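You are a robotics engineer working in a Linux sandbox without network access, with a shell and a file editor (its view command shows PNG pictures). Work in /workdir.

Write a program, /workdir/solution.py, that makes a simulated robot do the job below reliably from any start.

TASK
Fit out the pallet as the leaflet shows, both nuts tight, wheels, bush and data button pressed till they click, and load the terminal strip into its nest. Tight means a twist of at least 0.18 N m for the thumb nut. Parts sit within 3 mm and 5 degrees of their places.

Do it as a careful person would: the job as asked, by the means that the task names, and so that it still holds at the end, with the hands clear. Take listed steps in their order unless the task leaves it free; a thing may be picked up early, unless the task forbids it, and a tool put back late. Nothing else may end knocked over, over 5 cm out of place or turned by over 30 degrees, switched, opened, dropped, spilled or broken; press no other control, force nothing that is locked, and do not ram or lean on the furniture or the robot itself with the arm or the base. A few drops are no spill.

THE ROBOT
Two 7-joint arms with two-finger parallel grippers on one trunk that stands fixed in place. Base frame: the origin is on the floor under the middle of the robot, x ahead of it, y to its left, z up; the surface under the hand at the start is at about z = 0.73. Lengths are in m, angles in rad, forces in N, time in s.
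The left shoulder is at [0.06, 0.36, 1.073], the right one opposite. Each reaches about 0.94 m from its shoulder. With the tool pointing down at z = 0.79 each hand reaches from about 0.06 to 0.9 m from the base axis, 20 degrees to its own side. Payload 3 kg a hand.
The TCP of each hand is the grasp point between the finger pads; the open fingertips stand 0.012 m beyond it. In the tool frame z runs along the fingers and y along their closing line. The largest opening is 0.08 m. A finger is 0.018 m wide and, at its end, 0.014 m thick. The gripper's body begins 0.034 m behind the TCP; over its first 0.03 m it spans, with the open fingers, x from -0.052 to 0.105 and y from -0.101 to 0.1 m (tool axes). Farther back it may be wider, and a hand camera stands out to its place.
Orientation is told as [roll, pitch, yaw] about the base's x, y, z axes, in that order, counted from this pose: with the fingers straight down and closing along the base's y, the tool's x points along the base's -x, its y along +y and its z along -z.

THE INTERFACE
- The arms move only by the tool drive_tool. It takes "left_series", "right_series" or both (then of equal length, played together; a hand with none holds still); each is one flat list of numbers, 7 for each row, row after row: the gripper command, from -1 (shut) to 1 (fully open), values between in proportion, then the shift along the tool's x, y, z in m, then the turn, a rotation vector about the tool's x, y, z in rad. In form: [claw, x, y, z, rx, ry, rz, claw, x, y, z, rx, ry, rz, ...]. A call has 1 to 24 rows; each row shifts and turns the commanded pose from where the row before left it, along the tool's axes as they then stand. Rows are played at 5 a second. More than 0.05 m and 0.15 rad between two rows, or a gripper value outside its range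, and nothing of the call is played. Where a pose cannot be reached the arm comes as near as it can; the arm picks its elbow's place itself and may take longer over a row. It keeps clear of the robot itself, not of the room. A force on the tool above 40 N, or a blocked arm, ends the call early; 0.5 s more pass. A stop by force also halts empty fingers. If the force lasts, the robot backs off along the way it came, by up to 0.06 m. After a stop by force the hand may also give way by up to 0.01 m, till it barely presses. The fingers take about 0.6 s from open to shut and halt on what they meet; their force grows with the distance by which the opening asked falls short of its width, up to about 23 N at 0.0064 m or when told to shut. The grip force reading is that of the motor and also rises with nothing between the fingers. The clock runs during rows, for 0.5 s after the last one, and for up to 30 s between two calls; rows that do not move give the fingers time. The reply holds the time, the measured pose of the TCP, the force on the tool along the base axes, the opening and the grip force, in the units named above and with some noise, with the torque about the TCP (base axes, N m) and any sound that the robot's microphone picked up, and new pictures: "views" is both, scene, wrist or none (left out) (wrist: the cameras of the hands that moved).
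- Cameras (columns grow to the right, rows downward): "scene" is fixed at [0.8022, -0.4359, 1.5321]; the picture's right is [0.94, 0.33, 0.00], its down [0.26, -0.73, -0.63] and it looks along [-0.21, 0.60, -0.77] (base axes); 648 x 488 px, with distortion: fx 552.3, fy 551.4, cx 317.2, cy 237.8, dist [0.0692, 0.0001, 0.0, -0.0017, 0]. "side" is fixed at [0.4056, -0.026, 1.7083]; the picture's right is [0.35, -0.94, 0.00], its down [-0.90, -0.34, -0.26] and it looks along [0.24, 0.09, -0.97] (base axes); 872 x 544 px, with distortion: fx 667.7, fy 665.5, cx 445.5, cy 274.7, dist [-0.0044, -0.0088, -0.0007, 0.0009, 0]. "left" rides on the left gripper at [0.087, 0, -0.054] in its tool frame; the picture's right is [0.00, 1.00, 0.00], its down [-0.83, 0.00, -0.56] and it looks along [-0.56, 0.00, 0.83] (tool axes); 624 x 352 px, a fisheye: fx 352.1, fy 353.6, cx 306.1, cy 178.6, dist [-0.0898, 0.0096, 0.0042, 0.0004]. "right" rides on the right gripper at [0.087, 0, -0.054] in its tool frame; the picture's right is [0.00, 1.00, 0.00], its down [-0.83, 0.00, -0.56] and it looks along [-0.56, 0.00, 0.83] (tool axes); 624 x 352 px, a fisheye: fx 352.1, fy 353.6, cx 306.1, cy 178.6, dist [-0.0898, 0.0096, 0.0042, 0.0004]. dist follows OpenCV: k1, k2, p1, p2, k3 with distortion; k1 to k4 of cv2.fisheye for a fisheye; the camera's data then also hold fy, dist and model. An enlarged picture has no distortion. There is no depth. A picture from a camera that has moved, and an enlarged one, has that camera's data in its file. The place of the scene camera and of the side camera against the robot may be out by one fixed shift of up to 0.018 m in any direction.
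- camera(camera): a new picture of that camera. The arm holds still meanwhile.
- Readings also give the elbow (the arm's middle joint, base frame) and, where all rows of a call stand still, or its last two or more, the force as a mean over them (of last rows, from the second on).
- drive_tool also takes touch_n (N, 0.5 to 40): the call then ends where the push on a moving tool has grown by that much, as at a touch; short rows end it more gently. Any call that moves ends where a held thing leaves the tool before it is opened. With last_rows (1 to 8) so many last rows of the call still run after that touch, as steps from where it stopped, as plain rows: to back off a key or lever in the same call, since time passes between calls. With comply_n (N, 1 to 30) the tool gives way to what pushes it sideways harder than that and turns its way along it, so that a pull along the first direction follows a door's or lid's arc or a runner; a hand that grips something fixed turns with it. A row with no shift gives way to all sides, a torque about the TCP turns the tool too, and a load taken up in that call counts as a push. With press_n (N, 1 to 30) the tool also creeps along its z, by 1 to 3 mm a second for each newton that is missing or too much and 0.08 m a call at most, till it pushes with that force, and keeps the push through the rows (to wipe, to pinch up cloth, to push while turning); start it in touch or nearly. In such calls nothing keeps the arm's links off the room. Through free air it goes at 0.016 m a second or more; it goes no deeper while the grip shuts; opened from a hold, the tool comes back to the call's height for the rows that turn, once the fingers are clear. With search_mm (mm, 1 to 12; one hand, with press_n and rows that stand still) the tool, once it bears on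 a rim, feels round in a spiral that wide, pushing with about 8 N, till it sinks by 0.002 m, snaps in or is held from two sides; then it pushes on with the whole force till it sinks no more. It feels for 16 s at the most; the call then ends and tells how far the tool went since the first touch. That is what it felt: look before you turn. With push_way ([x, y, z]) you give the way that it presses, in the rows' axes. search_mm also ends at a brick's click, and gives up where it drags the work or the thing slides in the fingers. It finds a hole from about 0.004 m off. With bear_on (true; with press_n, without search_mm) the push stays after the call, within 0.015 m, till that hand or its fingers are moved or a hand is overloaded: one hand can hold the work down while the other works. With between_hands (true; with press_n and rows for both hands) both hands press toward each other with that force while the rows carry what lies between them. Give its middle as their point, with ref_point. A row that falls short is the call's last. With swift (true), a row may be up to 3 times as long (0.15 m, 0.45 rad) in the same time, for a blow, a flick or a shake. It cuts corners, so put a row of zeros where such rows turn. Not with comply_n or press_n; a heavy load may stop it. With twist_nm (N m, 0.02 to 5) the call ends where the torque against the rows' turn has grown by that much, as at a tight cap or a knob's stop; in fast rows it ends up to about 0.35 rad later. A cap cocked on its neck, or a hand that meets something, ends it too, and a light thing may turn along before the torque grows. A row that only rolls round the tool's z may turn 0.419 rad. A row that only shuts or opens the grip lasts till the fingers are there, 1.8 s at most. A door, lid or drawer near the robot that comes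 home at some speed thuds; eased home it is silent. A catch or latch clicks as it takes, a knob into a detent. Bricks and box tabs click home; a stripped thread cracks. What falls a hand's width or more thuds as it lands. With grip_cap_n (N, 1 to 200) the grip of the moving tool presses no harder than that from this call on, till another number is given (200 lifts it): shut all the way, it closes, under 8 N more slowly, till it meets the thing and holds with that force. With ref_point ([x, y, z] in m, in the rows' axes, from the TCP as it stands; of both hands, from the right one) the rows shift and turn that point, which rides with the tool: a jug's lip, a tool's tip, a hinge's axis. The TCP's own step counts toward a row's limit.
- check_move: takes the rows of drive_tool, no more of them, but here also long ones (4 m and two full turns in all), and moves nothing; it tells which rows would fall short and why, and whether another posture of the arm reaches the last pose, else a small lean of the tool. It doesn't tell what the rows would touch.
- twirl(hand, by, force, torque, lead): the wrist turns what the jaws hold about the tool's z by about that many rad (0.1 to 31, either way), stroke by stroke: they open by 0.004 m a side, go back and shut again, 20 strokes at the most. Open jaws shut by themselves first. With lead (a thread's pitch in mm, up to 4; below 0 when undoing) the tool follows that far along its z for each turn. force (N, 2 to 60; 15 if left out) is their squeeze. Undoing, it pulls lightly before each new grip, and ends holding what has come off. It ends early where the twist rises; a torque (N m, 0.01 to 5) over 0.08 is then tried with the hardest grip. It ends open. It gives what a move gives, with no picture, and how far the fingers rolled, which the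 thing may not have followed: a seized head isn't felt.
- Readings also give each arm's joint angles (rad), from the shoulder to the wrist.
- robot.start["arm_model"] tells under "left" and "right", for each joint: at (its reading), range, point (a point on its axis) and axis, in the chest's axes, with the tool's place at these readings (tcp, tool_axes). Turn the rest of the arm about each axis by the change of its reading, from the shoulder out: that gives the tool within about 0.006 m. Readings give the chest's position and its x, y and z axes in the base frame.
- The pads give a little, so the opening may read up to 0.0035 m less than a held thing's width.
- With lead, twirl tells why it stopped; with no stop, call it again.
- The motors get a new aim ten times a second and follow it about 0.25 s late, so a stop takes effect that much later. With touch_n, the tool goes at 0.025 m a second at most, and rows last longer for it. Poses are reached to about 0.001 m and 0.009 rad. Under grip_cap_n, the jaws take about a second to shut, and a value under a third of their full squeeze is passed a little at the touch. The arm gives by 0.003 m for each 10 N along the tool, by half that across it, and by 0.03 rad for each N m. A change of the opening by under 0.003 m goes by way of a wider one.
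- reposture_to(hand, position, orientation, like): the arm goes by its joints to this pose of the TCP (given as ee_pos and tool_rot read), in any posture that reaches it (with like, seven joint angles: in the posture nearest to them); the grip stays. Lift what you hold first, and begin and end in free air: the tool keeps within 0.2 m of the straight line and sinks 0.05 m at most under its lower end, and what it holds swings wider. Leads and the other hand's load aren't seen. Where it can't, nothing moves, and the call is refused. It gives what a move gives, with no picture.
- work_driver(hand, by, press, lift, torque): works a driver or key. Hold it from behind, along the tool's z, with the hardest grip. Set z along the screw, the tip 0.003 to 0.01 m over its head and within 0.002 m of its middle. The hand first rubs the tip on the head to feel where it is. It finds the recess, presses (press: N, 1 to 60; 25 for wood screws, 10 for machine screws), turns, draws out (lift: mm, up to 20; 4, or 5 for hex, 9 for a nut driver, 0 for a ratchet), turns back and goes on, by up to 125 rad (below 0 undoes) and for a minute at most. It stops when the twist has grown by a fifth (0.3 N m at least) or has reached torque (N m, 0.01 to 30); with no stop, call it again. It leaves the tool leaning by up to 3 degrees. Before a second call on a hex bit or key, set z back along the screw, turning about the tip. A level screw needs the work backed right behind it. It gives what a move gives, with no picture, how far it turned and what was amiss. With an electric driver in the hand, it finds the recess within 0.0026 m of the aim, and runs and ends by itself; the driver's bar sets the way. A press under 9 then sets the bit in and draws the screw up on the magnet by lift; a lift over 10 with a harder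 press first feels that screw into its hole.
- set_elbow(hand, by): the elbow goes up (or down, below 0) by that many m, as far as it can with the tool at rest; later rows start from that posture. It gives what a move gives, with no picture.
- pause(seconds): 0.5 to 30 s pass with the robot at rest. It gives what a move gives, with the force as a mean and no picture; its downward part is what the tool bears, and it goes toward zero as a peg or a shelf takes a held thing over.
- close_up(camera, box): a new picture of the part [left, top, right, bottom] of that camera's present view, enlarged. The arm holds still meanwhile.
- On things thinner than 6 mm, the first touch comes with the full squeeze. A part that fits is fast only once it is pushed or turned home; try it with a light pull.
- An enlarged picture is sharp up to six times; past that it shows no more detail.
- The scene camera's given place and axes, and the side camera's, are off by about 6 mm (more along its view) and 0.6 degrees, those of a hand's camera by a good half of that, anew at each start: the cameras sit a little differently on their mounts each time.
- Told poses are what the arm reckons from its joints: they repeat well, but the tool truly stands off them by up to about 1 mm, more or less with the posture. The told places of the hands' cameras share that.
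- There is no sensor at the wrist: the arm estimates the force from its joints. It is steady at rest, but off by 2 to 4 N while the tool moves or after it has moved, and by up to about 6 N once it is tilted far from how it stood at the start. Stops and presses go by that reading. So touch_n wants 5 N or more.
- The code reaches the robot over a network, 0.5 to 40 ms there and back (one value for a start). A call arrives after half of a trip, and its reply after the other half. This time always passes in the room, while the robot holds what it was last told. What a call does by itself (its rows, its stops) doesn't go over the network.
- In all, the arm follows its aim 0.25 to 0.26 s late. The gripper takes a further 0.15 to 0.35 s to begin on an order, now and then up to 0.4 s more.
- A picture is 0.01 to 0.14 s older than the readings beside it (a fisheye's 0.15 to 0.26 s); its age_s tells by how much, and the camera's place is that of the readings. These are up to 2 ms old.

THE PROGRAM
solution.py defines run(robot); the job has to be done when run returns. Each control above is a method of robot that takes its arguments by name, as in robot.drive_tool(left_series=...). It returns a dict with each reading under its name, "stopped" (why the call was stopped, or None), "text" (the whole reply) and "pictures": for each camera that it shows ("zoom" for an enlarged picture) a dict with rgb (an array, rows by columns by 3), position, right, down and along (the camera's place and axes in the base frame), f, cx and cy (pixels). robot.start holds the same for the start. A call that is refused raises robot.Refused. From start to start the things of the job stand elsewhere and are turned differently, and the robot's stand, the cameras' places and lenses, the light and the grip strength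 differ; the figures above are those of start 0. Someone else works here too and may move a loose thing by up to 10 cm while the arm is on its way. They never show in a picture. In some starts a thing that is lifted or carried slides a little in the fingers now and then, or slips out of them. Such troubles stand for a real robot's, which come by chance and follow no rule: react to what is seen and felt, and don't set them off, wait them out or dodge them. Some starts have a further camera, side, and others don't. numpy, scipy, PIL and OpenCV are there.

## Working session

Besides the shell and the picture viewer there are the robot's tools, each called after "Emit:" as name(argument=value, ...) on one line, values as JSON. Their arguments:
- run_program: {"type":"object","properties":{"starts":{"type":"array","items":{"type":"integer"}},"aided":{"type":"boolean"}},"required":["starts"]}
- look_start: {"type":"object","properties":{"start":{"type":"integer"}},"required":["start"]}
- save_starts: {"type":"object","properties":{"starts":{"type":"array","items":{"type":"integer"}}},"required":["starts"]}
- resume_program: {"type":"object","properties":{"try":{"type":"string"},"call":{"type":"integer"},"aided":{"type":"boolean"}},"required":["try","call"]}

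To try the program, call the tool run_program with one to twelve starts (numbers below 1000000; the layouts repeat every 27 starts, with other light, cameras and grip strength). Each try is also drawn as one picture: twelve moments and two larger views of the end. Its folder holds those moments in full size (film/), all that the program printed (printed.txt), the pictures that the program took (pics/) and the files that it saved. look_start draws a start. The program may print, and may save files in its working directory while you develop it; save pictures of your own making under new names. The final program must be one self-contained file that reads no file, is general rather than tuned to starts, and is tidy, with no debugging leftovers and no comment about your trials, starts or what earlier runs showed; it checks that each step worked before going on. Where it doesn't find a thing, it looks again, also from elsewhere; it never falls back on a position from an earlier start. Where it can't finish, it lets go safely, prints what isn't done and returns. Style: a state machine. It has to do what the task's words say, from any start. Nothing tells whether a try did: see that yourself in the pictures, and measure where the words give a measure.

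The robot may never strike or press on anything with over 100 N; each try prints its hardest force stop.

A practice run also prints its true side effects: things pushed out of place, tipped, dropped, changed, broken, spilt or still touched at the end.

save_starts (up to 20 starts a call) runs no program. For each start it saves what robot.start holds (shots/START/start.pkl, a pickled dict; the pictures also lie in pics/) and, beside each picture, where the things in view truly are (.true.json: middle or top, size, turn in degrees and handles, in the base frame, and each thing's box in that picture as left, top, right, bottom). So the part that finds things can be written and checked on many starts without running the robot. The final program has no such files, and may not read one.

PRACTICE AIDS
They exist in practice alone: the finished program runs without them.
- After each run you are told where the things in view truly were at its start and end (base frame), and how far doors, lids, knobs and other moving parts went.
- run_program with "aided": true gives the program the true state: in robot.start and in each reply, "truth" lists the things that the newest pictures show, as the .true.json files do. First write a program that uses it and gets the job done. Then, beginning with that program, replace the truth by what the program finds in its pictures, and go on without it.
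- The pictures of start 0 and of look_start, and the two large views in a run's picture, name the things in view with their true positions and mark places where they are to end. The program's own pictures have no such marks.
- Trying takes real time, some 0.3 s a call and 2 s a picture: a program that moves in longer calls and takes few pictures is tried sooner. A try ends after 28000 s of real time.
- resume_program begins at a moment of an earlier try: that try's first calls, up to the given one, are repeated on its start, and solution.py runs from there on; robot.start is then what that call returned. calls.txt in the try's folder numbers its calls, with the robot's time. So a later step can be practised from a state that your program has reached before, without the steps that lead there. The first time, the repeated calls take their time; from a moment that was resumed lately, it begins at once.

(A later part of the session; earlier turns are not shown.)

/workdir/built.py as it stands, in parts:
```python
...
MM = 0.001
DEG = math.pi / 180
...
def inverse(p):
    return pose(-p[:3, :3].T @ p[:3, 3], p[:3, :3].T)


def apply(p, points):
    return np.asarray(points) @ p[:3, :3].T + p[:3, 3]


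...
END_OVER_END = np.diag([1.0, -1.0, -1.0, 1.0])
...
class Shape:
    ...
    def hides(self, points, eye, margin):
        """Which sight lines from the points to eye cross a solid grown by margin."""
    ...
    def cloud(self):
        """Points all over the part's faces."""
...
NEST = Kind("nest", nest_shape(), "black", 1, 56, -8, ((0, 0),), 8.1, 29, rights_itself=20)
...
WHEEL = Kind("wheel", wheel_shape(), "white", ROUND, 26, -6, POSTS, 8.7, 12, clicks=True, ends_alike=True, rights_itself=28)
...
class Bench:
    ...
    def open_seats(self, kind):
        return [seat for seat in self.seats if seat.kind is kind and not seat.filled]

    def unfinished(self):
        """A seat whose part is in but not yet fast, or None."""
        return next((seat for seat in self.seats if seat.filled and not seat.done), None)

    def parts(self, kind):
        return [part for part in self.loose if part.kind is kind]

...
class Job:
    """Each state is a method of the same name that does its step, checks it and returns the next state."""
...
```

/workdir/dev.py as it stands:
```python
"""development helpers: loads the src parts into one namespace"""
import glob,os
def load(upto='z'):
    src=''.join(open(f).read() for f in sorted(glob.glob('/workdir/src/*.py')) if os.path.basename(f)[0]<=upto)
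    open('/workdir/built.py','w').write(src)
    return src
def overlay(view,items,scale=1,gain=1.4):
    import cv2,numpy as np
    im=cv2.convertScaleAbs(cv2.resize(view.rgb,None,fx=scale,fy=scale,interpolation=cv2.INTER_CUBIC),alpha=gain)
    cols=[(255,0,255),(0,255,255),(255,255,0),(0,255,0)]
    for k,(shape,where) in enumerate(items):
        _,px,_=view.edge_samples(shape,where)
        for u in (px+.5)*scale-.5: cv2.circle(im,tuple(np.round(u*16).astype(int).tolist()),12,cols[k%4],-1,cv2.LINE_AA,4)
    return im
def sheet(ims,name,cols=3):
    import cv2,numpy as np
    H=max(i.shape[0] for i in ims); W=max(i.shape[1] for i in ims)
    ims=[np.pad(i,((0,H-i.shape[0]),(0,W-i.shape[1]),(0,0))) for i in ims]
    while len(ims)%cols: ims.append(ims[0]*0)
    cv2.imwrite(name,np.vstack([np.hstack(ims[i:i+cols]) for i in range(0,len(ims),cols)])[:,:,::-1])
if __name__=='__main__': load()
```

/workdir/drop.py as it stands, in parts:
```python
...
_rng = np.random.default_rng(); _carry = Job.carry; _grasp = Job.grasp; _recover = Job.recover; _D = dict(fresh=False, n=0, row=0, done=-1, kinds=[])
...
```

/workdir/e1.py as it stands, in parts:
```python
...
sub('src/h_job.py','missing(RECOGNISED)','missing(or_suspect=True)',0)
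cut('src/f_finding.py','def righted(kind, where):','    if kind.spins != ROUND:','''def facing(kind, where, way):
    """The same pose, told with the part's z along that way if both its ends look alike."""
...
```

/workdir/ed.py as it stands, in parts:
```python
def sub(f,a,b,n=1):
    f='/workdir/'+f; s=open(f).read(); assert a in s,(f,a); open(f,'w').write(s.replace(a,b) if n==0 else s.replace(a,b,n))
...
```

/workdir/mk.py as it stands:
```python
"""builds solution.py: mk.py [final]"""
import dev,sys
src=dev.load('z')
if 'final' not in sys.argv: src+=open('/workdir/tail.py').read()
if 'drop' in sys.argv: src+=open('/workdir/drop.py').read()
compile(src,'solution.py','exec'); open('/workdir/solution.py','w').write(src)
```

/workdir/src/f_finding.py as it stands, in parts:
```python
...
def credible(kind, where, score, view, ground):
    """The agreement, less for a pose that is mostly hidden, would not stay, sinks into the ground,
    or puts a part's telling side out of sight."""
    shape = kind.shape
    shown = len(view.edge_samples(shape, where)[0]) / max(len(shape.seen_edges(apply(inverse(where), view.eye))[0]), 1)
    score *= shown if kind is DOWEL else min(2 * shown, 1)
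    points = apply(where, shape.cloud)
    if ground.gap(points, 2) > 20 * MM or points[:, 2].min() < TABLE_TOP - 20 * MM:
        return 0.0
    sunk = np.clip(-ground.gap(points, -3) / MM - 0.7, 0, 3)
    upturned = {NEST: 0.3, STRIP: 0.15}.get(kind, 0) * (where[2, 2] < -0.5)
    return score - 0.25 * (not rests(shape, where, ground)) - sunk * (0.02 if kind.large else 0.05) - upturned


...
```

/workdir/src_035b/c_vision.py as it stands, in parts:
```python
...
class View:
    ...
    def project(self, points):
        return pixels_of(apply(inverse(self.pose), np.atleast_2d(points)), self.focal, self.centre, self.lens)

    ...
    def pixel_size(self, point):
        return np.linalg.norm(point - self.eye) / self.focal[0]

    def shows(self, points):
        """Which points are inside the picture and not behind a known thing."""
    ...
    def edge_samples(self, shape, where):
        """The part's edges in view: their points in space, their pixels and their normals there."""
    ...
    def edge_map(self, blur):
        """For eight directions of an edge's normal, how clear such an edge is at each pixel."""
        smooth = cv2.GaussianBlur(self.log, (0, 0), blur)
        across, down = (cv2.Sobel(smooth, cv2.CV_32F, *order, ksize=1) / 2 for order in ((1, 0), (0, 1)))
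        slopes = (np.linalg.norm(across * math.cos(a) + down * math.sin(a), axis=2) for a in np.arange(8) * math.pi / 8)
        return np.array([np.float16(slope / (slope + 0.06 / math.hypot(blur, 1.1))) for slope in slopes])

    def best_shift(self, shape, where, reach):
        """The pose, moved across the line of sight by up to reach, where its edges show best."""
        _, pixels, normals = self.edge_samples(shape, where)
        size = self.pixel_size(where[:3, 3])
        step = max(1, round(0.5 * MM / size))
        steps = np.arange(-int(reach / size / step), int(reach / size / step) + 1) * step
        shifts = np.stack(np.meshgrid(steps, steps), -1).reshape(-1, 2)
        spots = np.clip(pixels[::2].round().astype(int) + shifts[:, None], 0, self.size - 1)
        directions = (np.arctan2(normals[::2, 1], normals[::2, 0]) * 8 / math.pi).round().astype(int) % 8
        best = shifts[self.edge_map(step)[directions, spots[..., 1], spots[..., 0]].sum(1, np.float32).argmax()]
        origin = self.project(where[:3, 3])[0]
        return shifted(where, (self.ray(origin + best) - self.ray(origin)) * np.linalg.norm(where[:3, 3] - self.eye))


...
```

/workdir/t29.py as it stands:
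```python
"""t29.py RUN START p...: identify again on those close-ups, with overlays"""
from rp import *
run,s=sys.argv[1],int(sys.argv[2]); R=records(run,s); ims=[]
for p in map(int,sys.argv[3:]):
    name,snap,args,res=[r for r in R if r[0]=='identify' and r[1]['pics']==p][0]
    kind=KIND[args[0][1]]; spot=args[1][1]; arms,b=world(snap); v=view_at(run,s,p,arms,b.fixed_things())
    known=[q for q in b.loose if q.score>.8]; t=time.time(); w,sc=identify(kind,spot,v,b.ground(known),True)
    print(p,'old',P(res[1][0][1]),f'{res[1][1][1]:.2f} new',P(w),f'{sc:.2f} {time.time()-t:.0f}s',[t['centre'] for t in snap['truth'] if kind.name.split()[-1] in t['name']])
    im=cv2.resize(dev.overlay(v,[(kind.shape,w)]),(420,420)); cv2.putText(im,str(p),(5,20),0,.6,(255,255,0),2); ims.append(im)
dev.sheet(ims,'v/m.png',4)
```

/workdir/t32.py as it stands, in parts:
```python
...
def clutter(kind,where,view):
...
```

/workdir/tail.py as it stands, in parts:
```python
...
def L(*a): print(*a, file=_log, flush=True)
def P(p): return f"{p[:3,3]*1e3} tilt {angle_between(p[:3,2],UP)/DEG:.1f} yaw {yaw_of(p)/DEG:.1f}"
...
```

View /workdir/v/m.png

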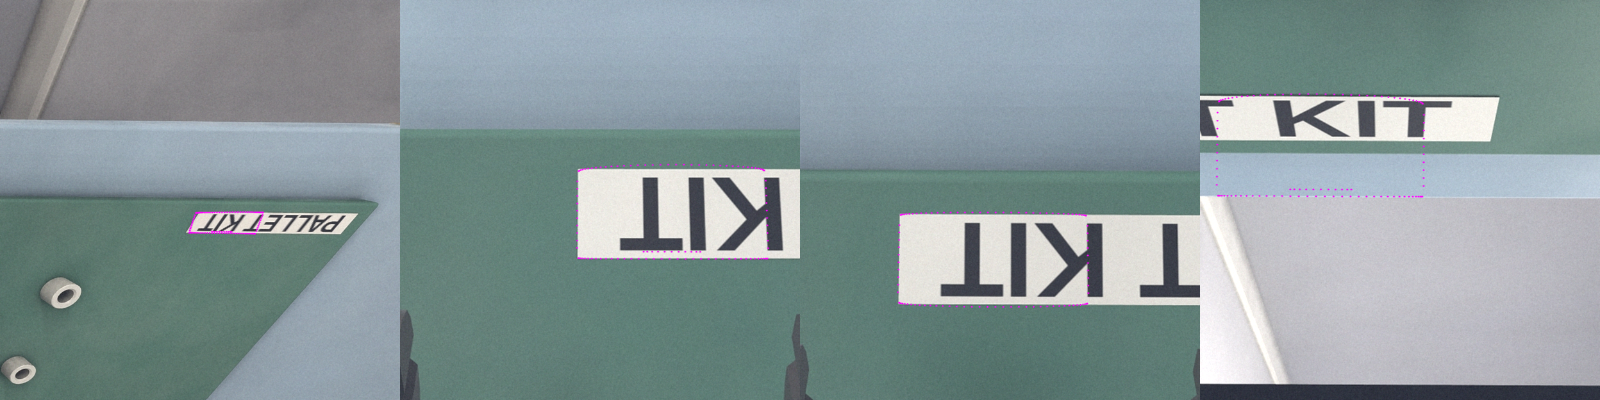

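```bash
cd /workdir && cat > e2.py <<'E'
from ed import *
sub('src/c_vision.py','''    def best_shift(self, shape, where, reach):''','''    def clutter(self, shape, where):
        """The share of a part's plain faces on which edges show."""
        points = apply(where, shape.cloud[~shape.hides(shape.cloud, apply(inverse(where), self.eye), -0.15 * MM)])
        pixels, edges = self.project(points[self.shows(points)]), self.edge_samples(shape, where)[1]
        apart = np.linalg.norm(pixels[:, None] - edges, axis=2).min(1, initial=np.inf)
        columns, rows = pixels[apart > 1.8 * MM / self.pixel_size(where[:3, 3])].round().astype(int).T
        return (self.edge_map(2)[:, rows, columns].max(0) > 0.6).sum() / max(len(rows), 1)

    def best_shift(self, shape, where, reach):''')
sub('src/f_finding.py','''    upturned = {NEST''','''    score -= max(view.clutter(shape, where) - 0.4, 0) if kind is WHEEL else 0
    upturned = {NEST''')
sub('src/f_finding.py','''would not stay, sinks into the ground,
    or puts a part's telling side out of sight."""''','''would not stay, sinks into the ground,
    has print for a face, or puts a part's telling side out of sight."""''')
E
python e2.py && python mk.py && cat t27.py | head -30; (OMP_NUM_THREADS=1 python t29.py 035 326 174 175 216 258 301 341 113 114 > o1.txt 2>&1 &  OMP_NUM_THREADS=1 timeout 550 python t27.py 035 > o2.txt 2>&1; wait); cut -c1-150 o1.txt; cut -c1-200 o2.txt | tail -30
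```

```text
"""re-runs look_again on recorded close-ups"""
from rp import *
from multiprocessing import Pool
from t17 import truth_near
def one(job):
    run,s=job; out=[]; R=records(run,s); src=[]
    for i,(name,snap,args,res) in enumerate(R):
        if name=='identify': src.append((res[1][0][1],snap)); continue
        if name!='look_again': continue
        arms,b=world(snap); arm=[a for a in arms if a.hand==args[0][1]][0]; _,kn,pz,sc,idx=args[2]
        part=b.loose[idx] if idx>=0 else Part(KIND[kn],pz,sc)
        prev=[sn for p,sn in src if np.allclose(p,part.pose,atol=1e-6)]
        if prev:
            a2,b2=world(prev[-1]); part.view=view_at(run,s,prev[-1]['pics']+prev[-1].get('la',0),a2,b2.fixed_things())
        v=view_at(run,s,snap['pics']+1,arms,b.near_things(part)); arm.close_up=lambda *a:v
        t=time.time(); r=look_again(arm,b,part); t=time.time()-t
        src.append((res[2],dict(snap,la=1)))
        sn=R[i+1][1] if i+1<len(R) else snap
        out.append((run,s,snap['pics']+1,kn,res[3],r.score,truth_near(sn,r.kind,pz),truth_near(sn,r.kind,res[2]),truth_near(sn,r.kind,r.pose),res[2],r.pose,t,misfit(r.kind,r.pose,res[2])))
    return out
if __name__=='__main__':
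    cv2.setNumThreads(1)
    starts=[int(a) for a in sys.argv[2:]] or [int(d.split('start')[1]) for d in glob.glob(f'runs/{sys.argv[1]}_start*')]
    with Pool(2) as p: O=sum(p.map(one,[(sys.argv[1],s) for s in starts],1),[])
    print(len(O))
    for o in O:
        if o[12][0]>.0008 or o[12][1]>.05 or o[5]<o[4]-.08 or o[5]<.6: print(o[1],f'p{o[2]}',o[3][-6:],f'prior e{o[6]:.0f} | old {o[4]:.2f} e{o[7]:.0f} | new {o[5]:.2f} e{o[8]:.0f}',P(o[10]),f'{o[11]:.0f}s d {o[12][0]*1e3:.1f} {o[12][1]/DEG:.0f}')
174 old [580.9 312.8 753.6] tilt 73 yaw 90 0.76 new [576.1 301.  752.9] tilt 90 yaw -79 0.28 5s [[0.793, 0.178, 0.766], [0.684, 0.041, 0.766], [0.839,
175 old [581.  341.4 753.6] tilt 72 yaw 90 0.67 new [575.3 347.  755.2] tilt 57 yaw 65 0.25 6s [[0.793, 0.178, 0.766], [0.684, 0.041, 0.766], [0.839, 
216 old [581.2 313.9 753.2] tilt 72 yaw 90 0.79 new [577.3 310.5 752.9] tilt 90 yaw 96 0.23 5s [[0.793, 0.178, 0.766], [0.684, 0.041, 0.766], [0.839, 
258 old [581.4 314.1 753.2] tilt 72 yaw 90 0.77 new [577.4 302.1 752.9] tilt 90 yaw 97 0.32 4s [[0.793, 0.178, 0.766], [0.684, 0.041, 0.766], [0.839, 
301 old [580.7 330.7 753.5] tilt 75 yaw 90 0.79 new [575.6 322.3 753.7] tilt 56 yaw 65 0.25 5s [[0.793, 0.178, 0.766], [0.684, 0.041, 0.766], [0.839, 
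341 old [581.1 313.5 753.3] tilt 73 yaw 90 0.75 new [577.3 301.4 752.9] tilt 90 yaw 96 0.32 4s [[0.793, 0.178, 0.766], [0.684, 0.041, 0.766], [0.839, 
113 old [856.7 357.7 735.9] tilt 0 yaw 0 0.89 new [856.7 357.7 735.9] tilt 0 yaw 0 0.89 2s [[0.602, 0.176, 0.746], [0.632, 0.04, 0.746], [0.858, 0.358
114 old [601.5 175.8 745.8] tilt 0 yaw 0 0.96 new [601.5 175.8 745.8] tilt 0 yaw 0 0.96 2s [[0.602, 0.176, 0.746], [0.632, 0.04, 0.746], [0.858, 0.358
326 p176 wheel prior e170 | old 0.72 e177 | new 0.59 e177 [583.9 323.  750.1] tilt 95 yaw 90 5s d 0.0 0
326 p177 wheel prior e177 | old 0.33 e195 | new 0.31 e184 [573.3 324.7 753.4] tilt 96 yaw -85 8s d 11.6 28
326 p218 wheel prior e171 | old 0.72 e177 | new 0.60 e177 [583.9 323.  750.3] tilt 95 yaw 90 5s d 0.0 0
326 p219 wheel prior e177 | old 0.31 e184 | new 0.29 e184 [572.6 324.4 753.3] tilt 96 yaw -86 9s d 0.0 0
326 p259 wheel prior e171 | old 0.75 e177 | new 0.63 e177 [583.7 322.8 750.3] tilt 97 yaw 90 6s d 0.0 0
326 p260 wheel prior e177 | old 0.47 e185 | new 0.42 e185 [571.9 324.4 754.6] tilt 128 yaw -90 10s d 0.0 0
326 p261 wheel prior e185 | old 0.84 e179 | new 0.73 e179 [581.5 323.6 750.5] tilt 86 yaw 90 3s d 0.0 0
326 p302 wheel prior e185 | old 0.75 e178 | new 0.64 e193 [582.5 341.9 752.8] tilt 90 yaw 90 6s d 17.6 1
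326 p304 wheel prior e172 | old 0.54 e183 | new 0.35 e173 [591.8 323.3 748.6] tilt 23 yaw -92 5s d 12.7 30
326 p305 wheel prior e183 | old 0.30 e180 | new 0.30 e180 [585.3 327.9 753.8] tilt 126 yaw -92 5s d 0.0 0
326 p342 wheel prior e170 | old 0.75 e177 | new 0.62 e177 [584.  323.1 750.3] tilt 97 yaw 90 5s d 0.0 0
326 p343 wheel prior e177 | old 0.46 e184 | new 0.36 e184 [572.4 324.5 754.5] tilt 128 yaw -90 5s d 0.0 0
326 p344 wheel prior e184 | old 0.73 e179 | new 0.62 e179 [580.1 323.7 750.7] tilt 76 yaw 90 5s d 0.0 0
326 p345 wheel prior e179 | old 0.77 e178 | new 0.66 e179 [581.6 324.  752.9] tilt 90 yaw 90 5s d 2.9 2
328 p108 dowel prior e1 | old 0.92 e4 | new 0.86 e1 [692.1 225.3 743.9] tilt 90 yaw -60 1s d 3.2 8
328 p109 dowel prior e4 | old 0.95 e8 | new 0.85 e8 [685.7 221.9 744.1] tilt 80 yaw -60 1s d 0.0 0
328 p110 dowel prior e8 | old 0.87 e10 | new 0.67 e10 [683.9 220.9 743.8] tilt 90 yaw -60 4s d 0.4 15
328 p138 dowel prior e1 | old 0.95 e3 | new 0.88 e1 [692.5 226.4 744.1] tilt 90 yaw 120 1s d 3.8 10
328 p139 dowel prior e3 | old 0.94 e6 | new 0.71 e9 [684.2 220.6 743.8] tilt 90 yaw -60 4s d 3.0 11
328 p140 dowel prior e6 | old 0.88 e11 | new 0.75 e11 [682.6 220.1 744.5] tilt 78 yaw -60 0s d 0.0 0
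328 p141 dowel prior e11 | old 0.87 e10 | new 0.78 e10 [684.  220.7 744.3] tilt 80 yaw -60 0s d 0.0 0
328 p172 dowel prior e1 | old 0.96 e4 | new 0.86 e0 [692.2 226.3 744. ] tilt 90 yaw 120 1s d 4.4 11
328 p173 dowel prior e4 | old 0.83 e12 | new 0.67 e13 [681.2 219.1 744.3] tilt 68 yaw -60 3s d 0.9 1
328 p174 dowel prior e12 | old 0.58 e12 | new 0.58 e12 [681.6 220.9 743.7] tilt 90 yaw -60 4s d 0.0 0
328 p205 dowel prior e1 | old 0.94 e3 | new 0.86 e1 [692.5 226.3 743.9] tilt 90 yaw 120 1s d 3.4 10
328 p206 dowel prior e3 | old 0.93 e7 | new 0.69 e9 [684.3 221.1 743.7] tilt 90 yaw -60 4s d 2.5 12
328 p207 dowel prior e7 | old 0.84 e13 | new 0.68 e13 [681.1 218.9 744.6] tilt 75 yaw -59 4s d 0.0 0
328 p208 dowel prior e13 | old 0.80 e13 | new 0.64 e13 [680.6 218.9 745. ] tilt 73 yaw -59 4s d 0.0 0
328 p235 dowel prior e1 | old 0.90 e3 | new 0.83 e0 [692.4 226.2 743.9] tilt 90 yaw -60 1s d 3.3 9
328 p236 dowel prior e3 | old 0.96 e5 | new 0.70 e9 [684.5 221.1 743.8] tilt 90 yaw -60 4s d 4.3 11
```

```bash
cd /workdir && cat >> drop.py <<'E'
_choose = Job.choose; _D['flip'] = _rng.random() < .45
def _ch(self):
    b = self.bench; seat = next((s for s in b.seats if not s.filled), None)
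    if _D['flip'] and seat and seat.kind is WHEEL and not b.unfinished() and len(b.open_seats(WHEEL)) <= int(_rng.integers(1, 5)):
        flat = [p for p in b.parts(WHEEL) if p.tilt < 5 * DEG]
        if flat:
            flat[0].pose = flat[0].pose @ END_OVER_END; _D['flip'] = False; _D['kinds'].append('wheel'); L('  MISHAP DROPPED belief flipped', P(flat[0].pose))
    return _choose(self)
Job.choose = _ch
E
sed -i "s/_P = {.*/_P = {'dowel': .12, 'nest': .75, 'thumb nut': .1, 'wheel': .08, 'data button': .2, 'bush': .2, 'flag': .2, 'terminal strip': .45}/" drop.py; sed -n 1,200p mock.py | head -90; OMP_NUM_THREADS=1 timeout 550 python mock.py 0.05 3 20 2>&1 | tail -20 | cut -c1-200
```

```text
"""a crude stand-in for the robot, with perception replaced by the truth: tests the flow of the state machine"""
import sys,pickle,time
exec(open('t11.py').read().split("if __name__")[0].replace("dev.load('g')","dev.load('z')"))
import random
class Refused(Exception): pass
class Mock:
    Refused=Refused
    def __init__(s,n,trouble=0):
        s.start=pickle.load(open(f'shots/{n}/start.pkl','rb')); s.arms,s.world,_,_=setup(n); s.t=0; s.n=0; s.trouble=trouble; s.rng=random.Random(n)
        s.pose={a.hand:a.pose for a in s.arms}; s.open={h:.08 for h in HANDS}; s.turned=0; s.job=None; s.minspare=1; s.held={}; s.q={a.hand:np.array(s.start[a.hand+'_joint angles']) for a in s.arms}; s.ey=0; s.rep=0; s.swiv=0; s.last=None; s.lim=9
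    def reply(s,stopped=None,text=''):
        r={'stopped':stopped,'text':text,'time_s':s.t}
        for h in HANDS:
            r[h+'_ee_pos']=s.pose[h][:3,3].tolist(); r[h+'_tool_rot']=Rotation.from_matrix(s.pose[h][:3,:3]@TOOL_DOWN).as_euler('xyz').tolist(); r[h+'_opening']=s.open[h]; r[h+'_joint angles']=s.q[h].tolist()
        return r
    def reposture_to(s,hand,position,orientation,like):
        s.q[hand]=np.array(like); s.rep+=1; s.swiv+=s.last!='rep'; s.last='rep'; s.t+=1; return s.reply()
    def drive_tool(s,**kw):
        s.last='drive'; s.n+=1; stopped=None; text=''; state=s.job.now
        for a in s.arms:
            h=a.hand
            if h+'_series' not in kw: continue
            rows=np.array(kw[h+'_series']).reshape(-1,7); assert 1<=len(rows)<=24; s.t+=.5+.2*len(rows)
            for r in rows:
                assert np.linalg.norm(r[1:4])<=.05 and (np.linalg.norm(r[4:])<=.15 or (abs(r[6])<=.419 and r[4]==r[5]==0)),(state,r)
                s.pose[h]=s.pose[h]@pose(r[1:4],turn(r[4:])); sp,roll,_=a.posture(s.pose[h][None])
                if np.abs(r[1:]).max()>0:
                    s.q[h]=a.chain.toward(s.q[h],s.pose[h]); s.ey=max(s.ey,a.chain.at(s.q[h])[2][1,1]); lim=np.minimum(s.q[h]-a.chain.limits[:,0],a.chain.limits[:,1]-s.q[h]); s.lim=min(s.lim,lim.min())
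                    if lim.min()<.08: print('   limit',state,h,lim.argmin(),s.q[h].round(2))
                if sp[0]<.004 or not a.roll_range[0]+.1<roll[0]<a.roll_range[1]-.1: print('   reach',state,h,s.pose[h][:3,3]*1e3,sp*1e3,roll/DEG)
                w=(r[0]+1)*.04
                if w<.001 and s.open[h]>w:
                    if state=='grasp' and h not in s.held:
                        m=s.job.move; s.open[h]=m.grip.width*MM-.001; p=min(s.world.loose,key=lambda p:distance(p.pose,m.part.pose)); s.held[h]=(p,inverse(m.grip.tool)); s.world.loose.remove(p)
                    elif state=='tighten': s.open[h]=.025
                    elif state=='pull_pallet': s.open[h]=.0078
                elif w>.001:
                    s.open[h]=w
                    if h in s.held:
                        p,rel=s.held.pop(h); p.pose=righted(p.kind,levelled(s.pose[h]@rel))
                        if state!='insert': s.world.loose.append(p)
            if 'touch_n' in kw and state in('insert','set_down'):
                m=s.job.move; z=(m.target@inverse(s.job.held))[2,3]
                if s.rng.random()<s.trouble and state=='insert': z+=m.part.kind.travel*MM
                elif m.part.kind.clicks and s.rng.random()>s.trouble: text='heard: snap'
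                s.pose[h][2,3]=z; stopped='as much as was asked'
            if state=='tighten' and len(rows)==1 and rows[0][6]: s.open[h]=.0247+.0004*(s.n//3%2)
            if state=='press' and 'touch_n' in kw and s.rng.random()<.5: text='heard: snap'
            if h in s.held and state=='carry' and s.rng.random()<s.trouble:
                s.world.loose.append(s.held.pop(h)[0]); s.open[h]=0; stopped='a held thing left'
        return s.reply(stopped,text)
class FakeView:
    screens=[]
def test(n,trouble):
    m=Mock(n,trouble); w=m.world; g=globals(); R=m.rng
    Arm.overview=lambda s:FakeView(); Arm.close_up=lambda s,*a:FakeView()
    g.update(find_board=lambda v:w.board,find_pallet=lambda v,b:m.job.bench.pallet if m.job.bench.pallet is not None else w.pallet,find_leaflet=lambda v,b:w.leaflet,fit_level=lambda sh,st,*a,**k:(st,1),fit=lambda sh,st,*a,**k:(st,1),calibrate=lambda v,s,p:(np.eye(4),p),agreement=lambda *a:1,
      search_holders=lambda *a:None,search_table=lambda a,b,*r,**k:[b.enter(Part(p.kind,p.pose.copy())) for p in w.loose],look_again=lambda a,b,p:Part(p.kind,p.pose,float(R.random()>trouble/2)),measure_pallet=lambda *a:FakeView(),
      measure_held=lambda a,k,h:h if R.random()>trouble/2 else None,measure_seated=lambda v,b,s:Part(s.kind,s.on(b.pallet)),fell_into=lambda *a:False)
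    job=m.job=Job(m)
    for st in State:
        if st is not State.END:
            def mk(name,f):
                def h(): job.now=name; return f()
                return h
            setattr(job,st.name.lower(),mk(st.name.lower(),getattr(job,st.name.lower())))
    t0=time.time(); job.run(); print(n,f'sim {m.t:.0f}s calls {m.n} swivels {m.swiv}/{m.rep} elbow gap {(w.board[1,3]+.54-.12-m.ey)*1e3:.0f} lim {m.lim:.2f} cpu {time.time()-t0:.0f}s',flush=True)
if __name__=='__main__':
    for n in [int(a) for a in sys.argv[2:]] or range(27): test(n,float(sys.argv[1]))
APPROACH: the dowel is not where it was
CARRY: the right arm was a held thing left
CARRY: the right arm was a held thing left
The pallet is fitted out.
3 sim 753s calls 428 swivels 8/28 elbow gap 68 lim 0.33 cpu 10s
CARRY: the left arm was a held thing left
The pallet is fitted out.
20 sim 599s calls 350 swivels 5/15 elbow gap 37 lim 0.28 cpu 9s
```

```bash
cd /workdir && python mk.py drop && cp -r src src_036
```

```text
(no output)
```

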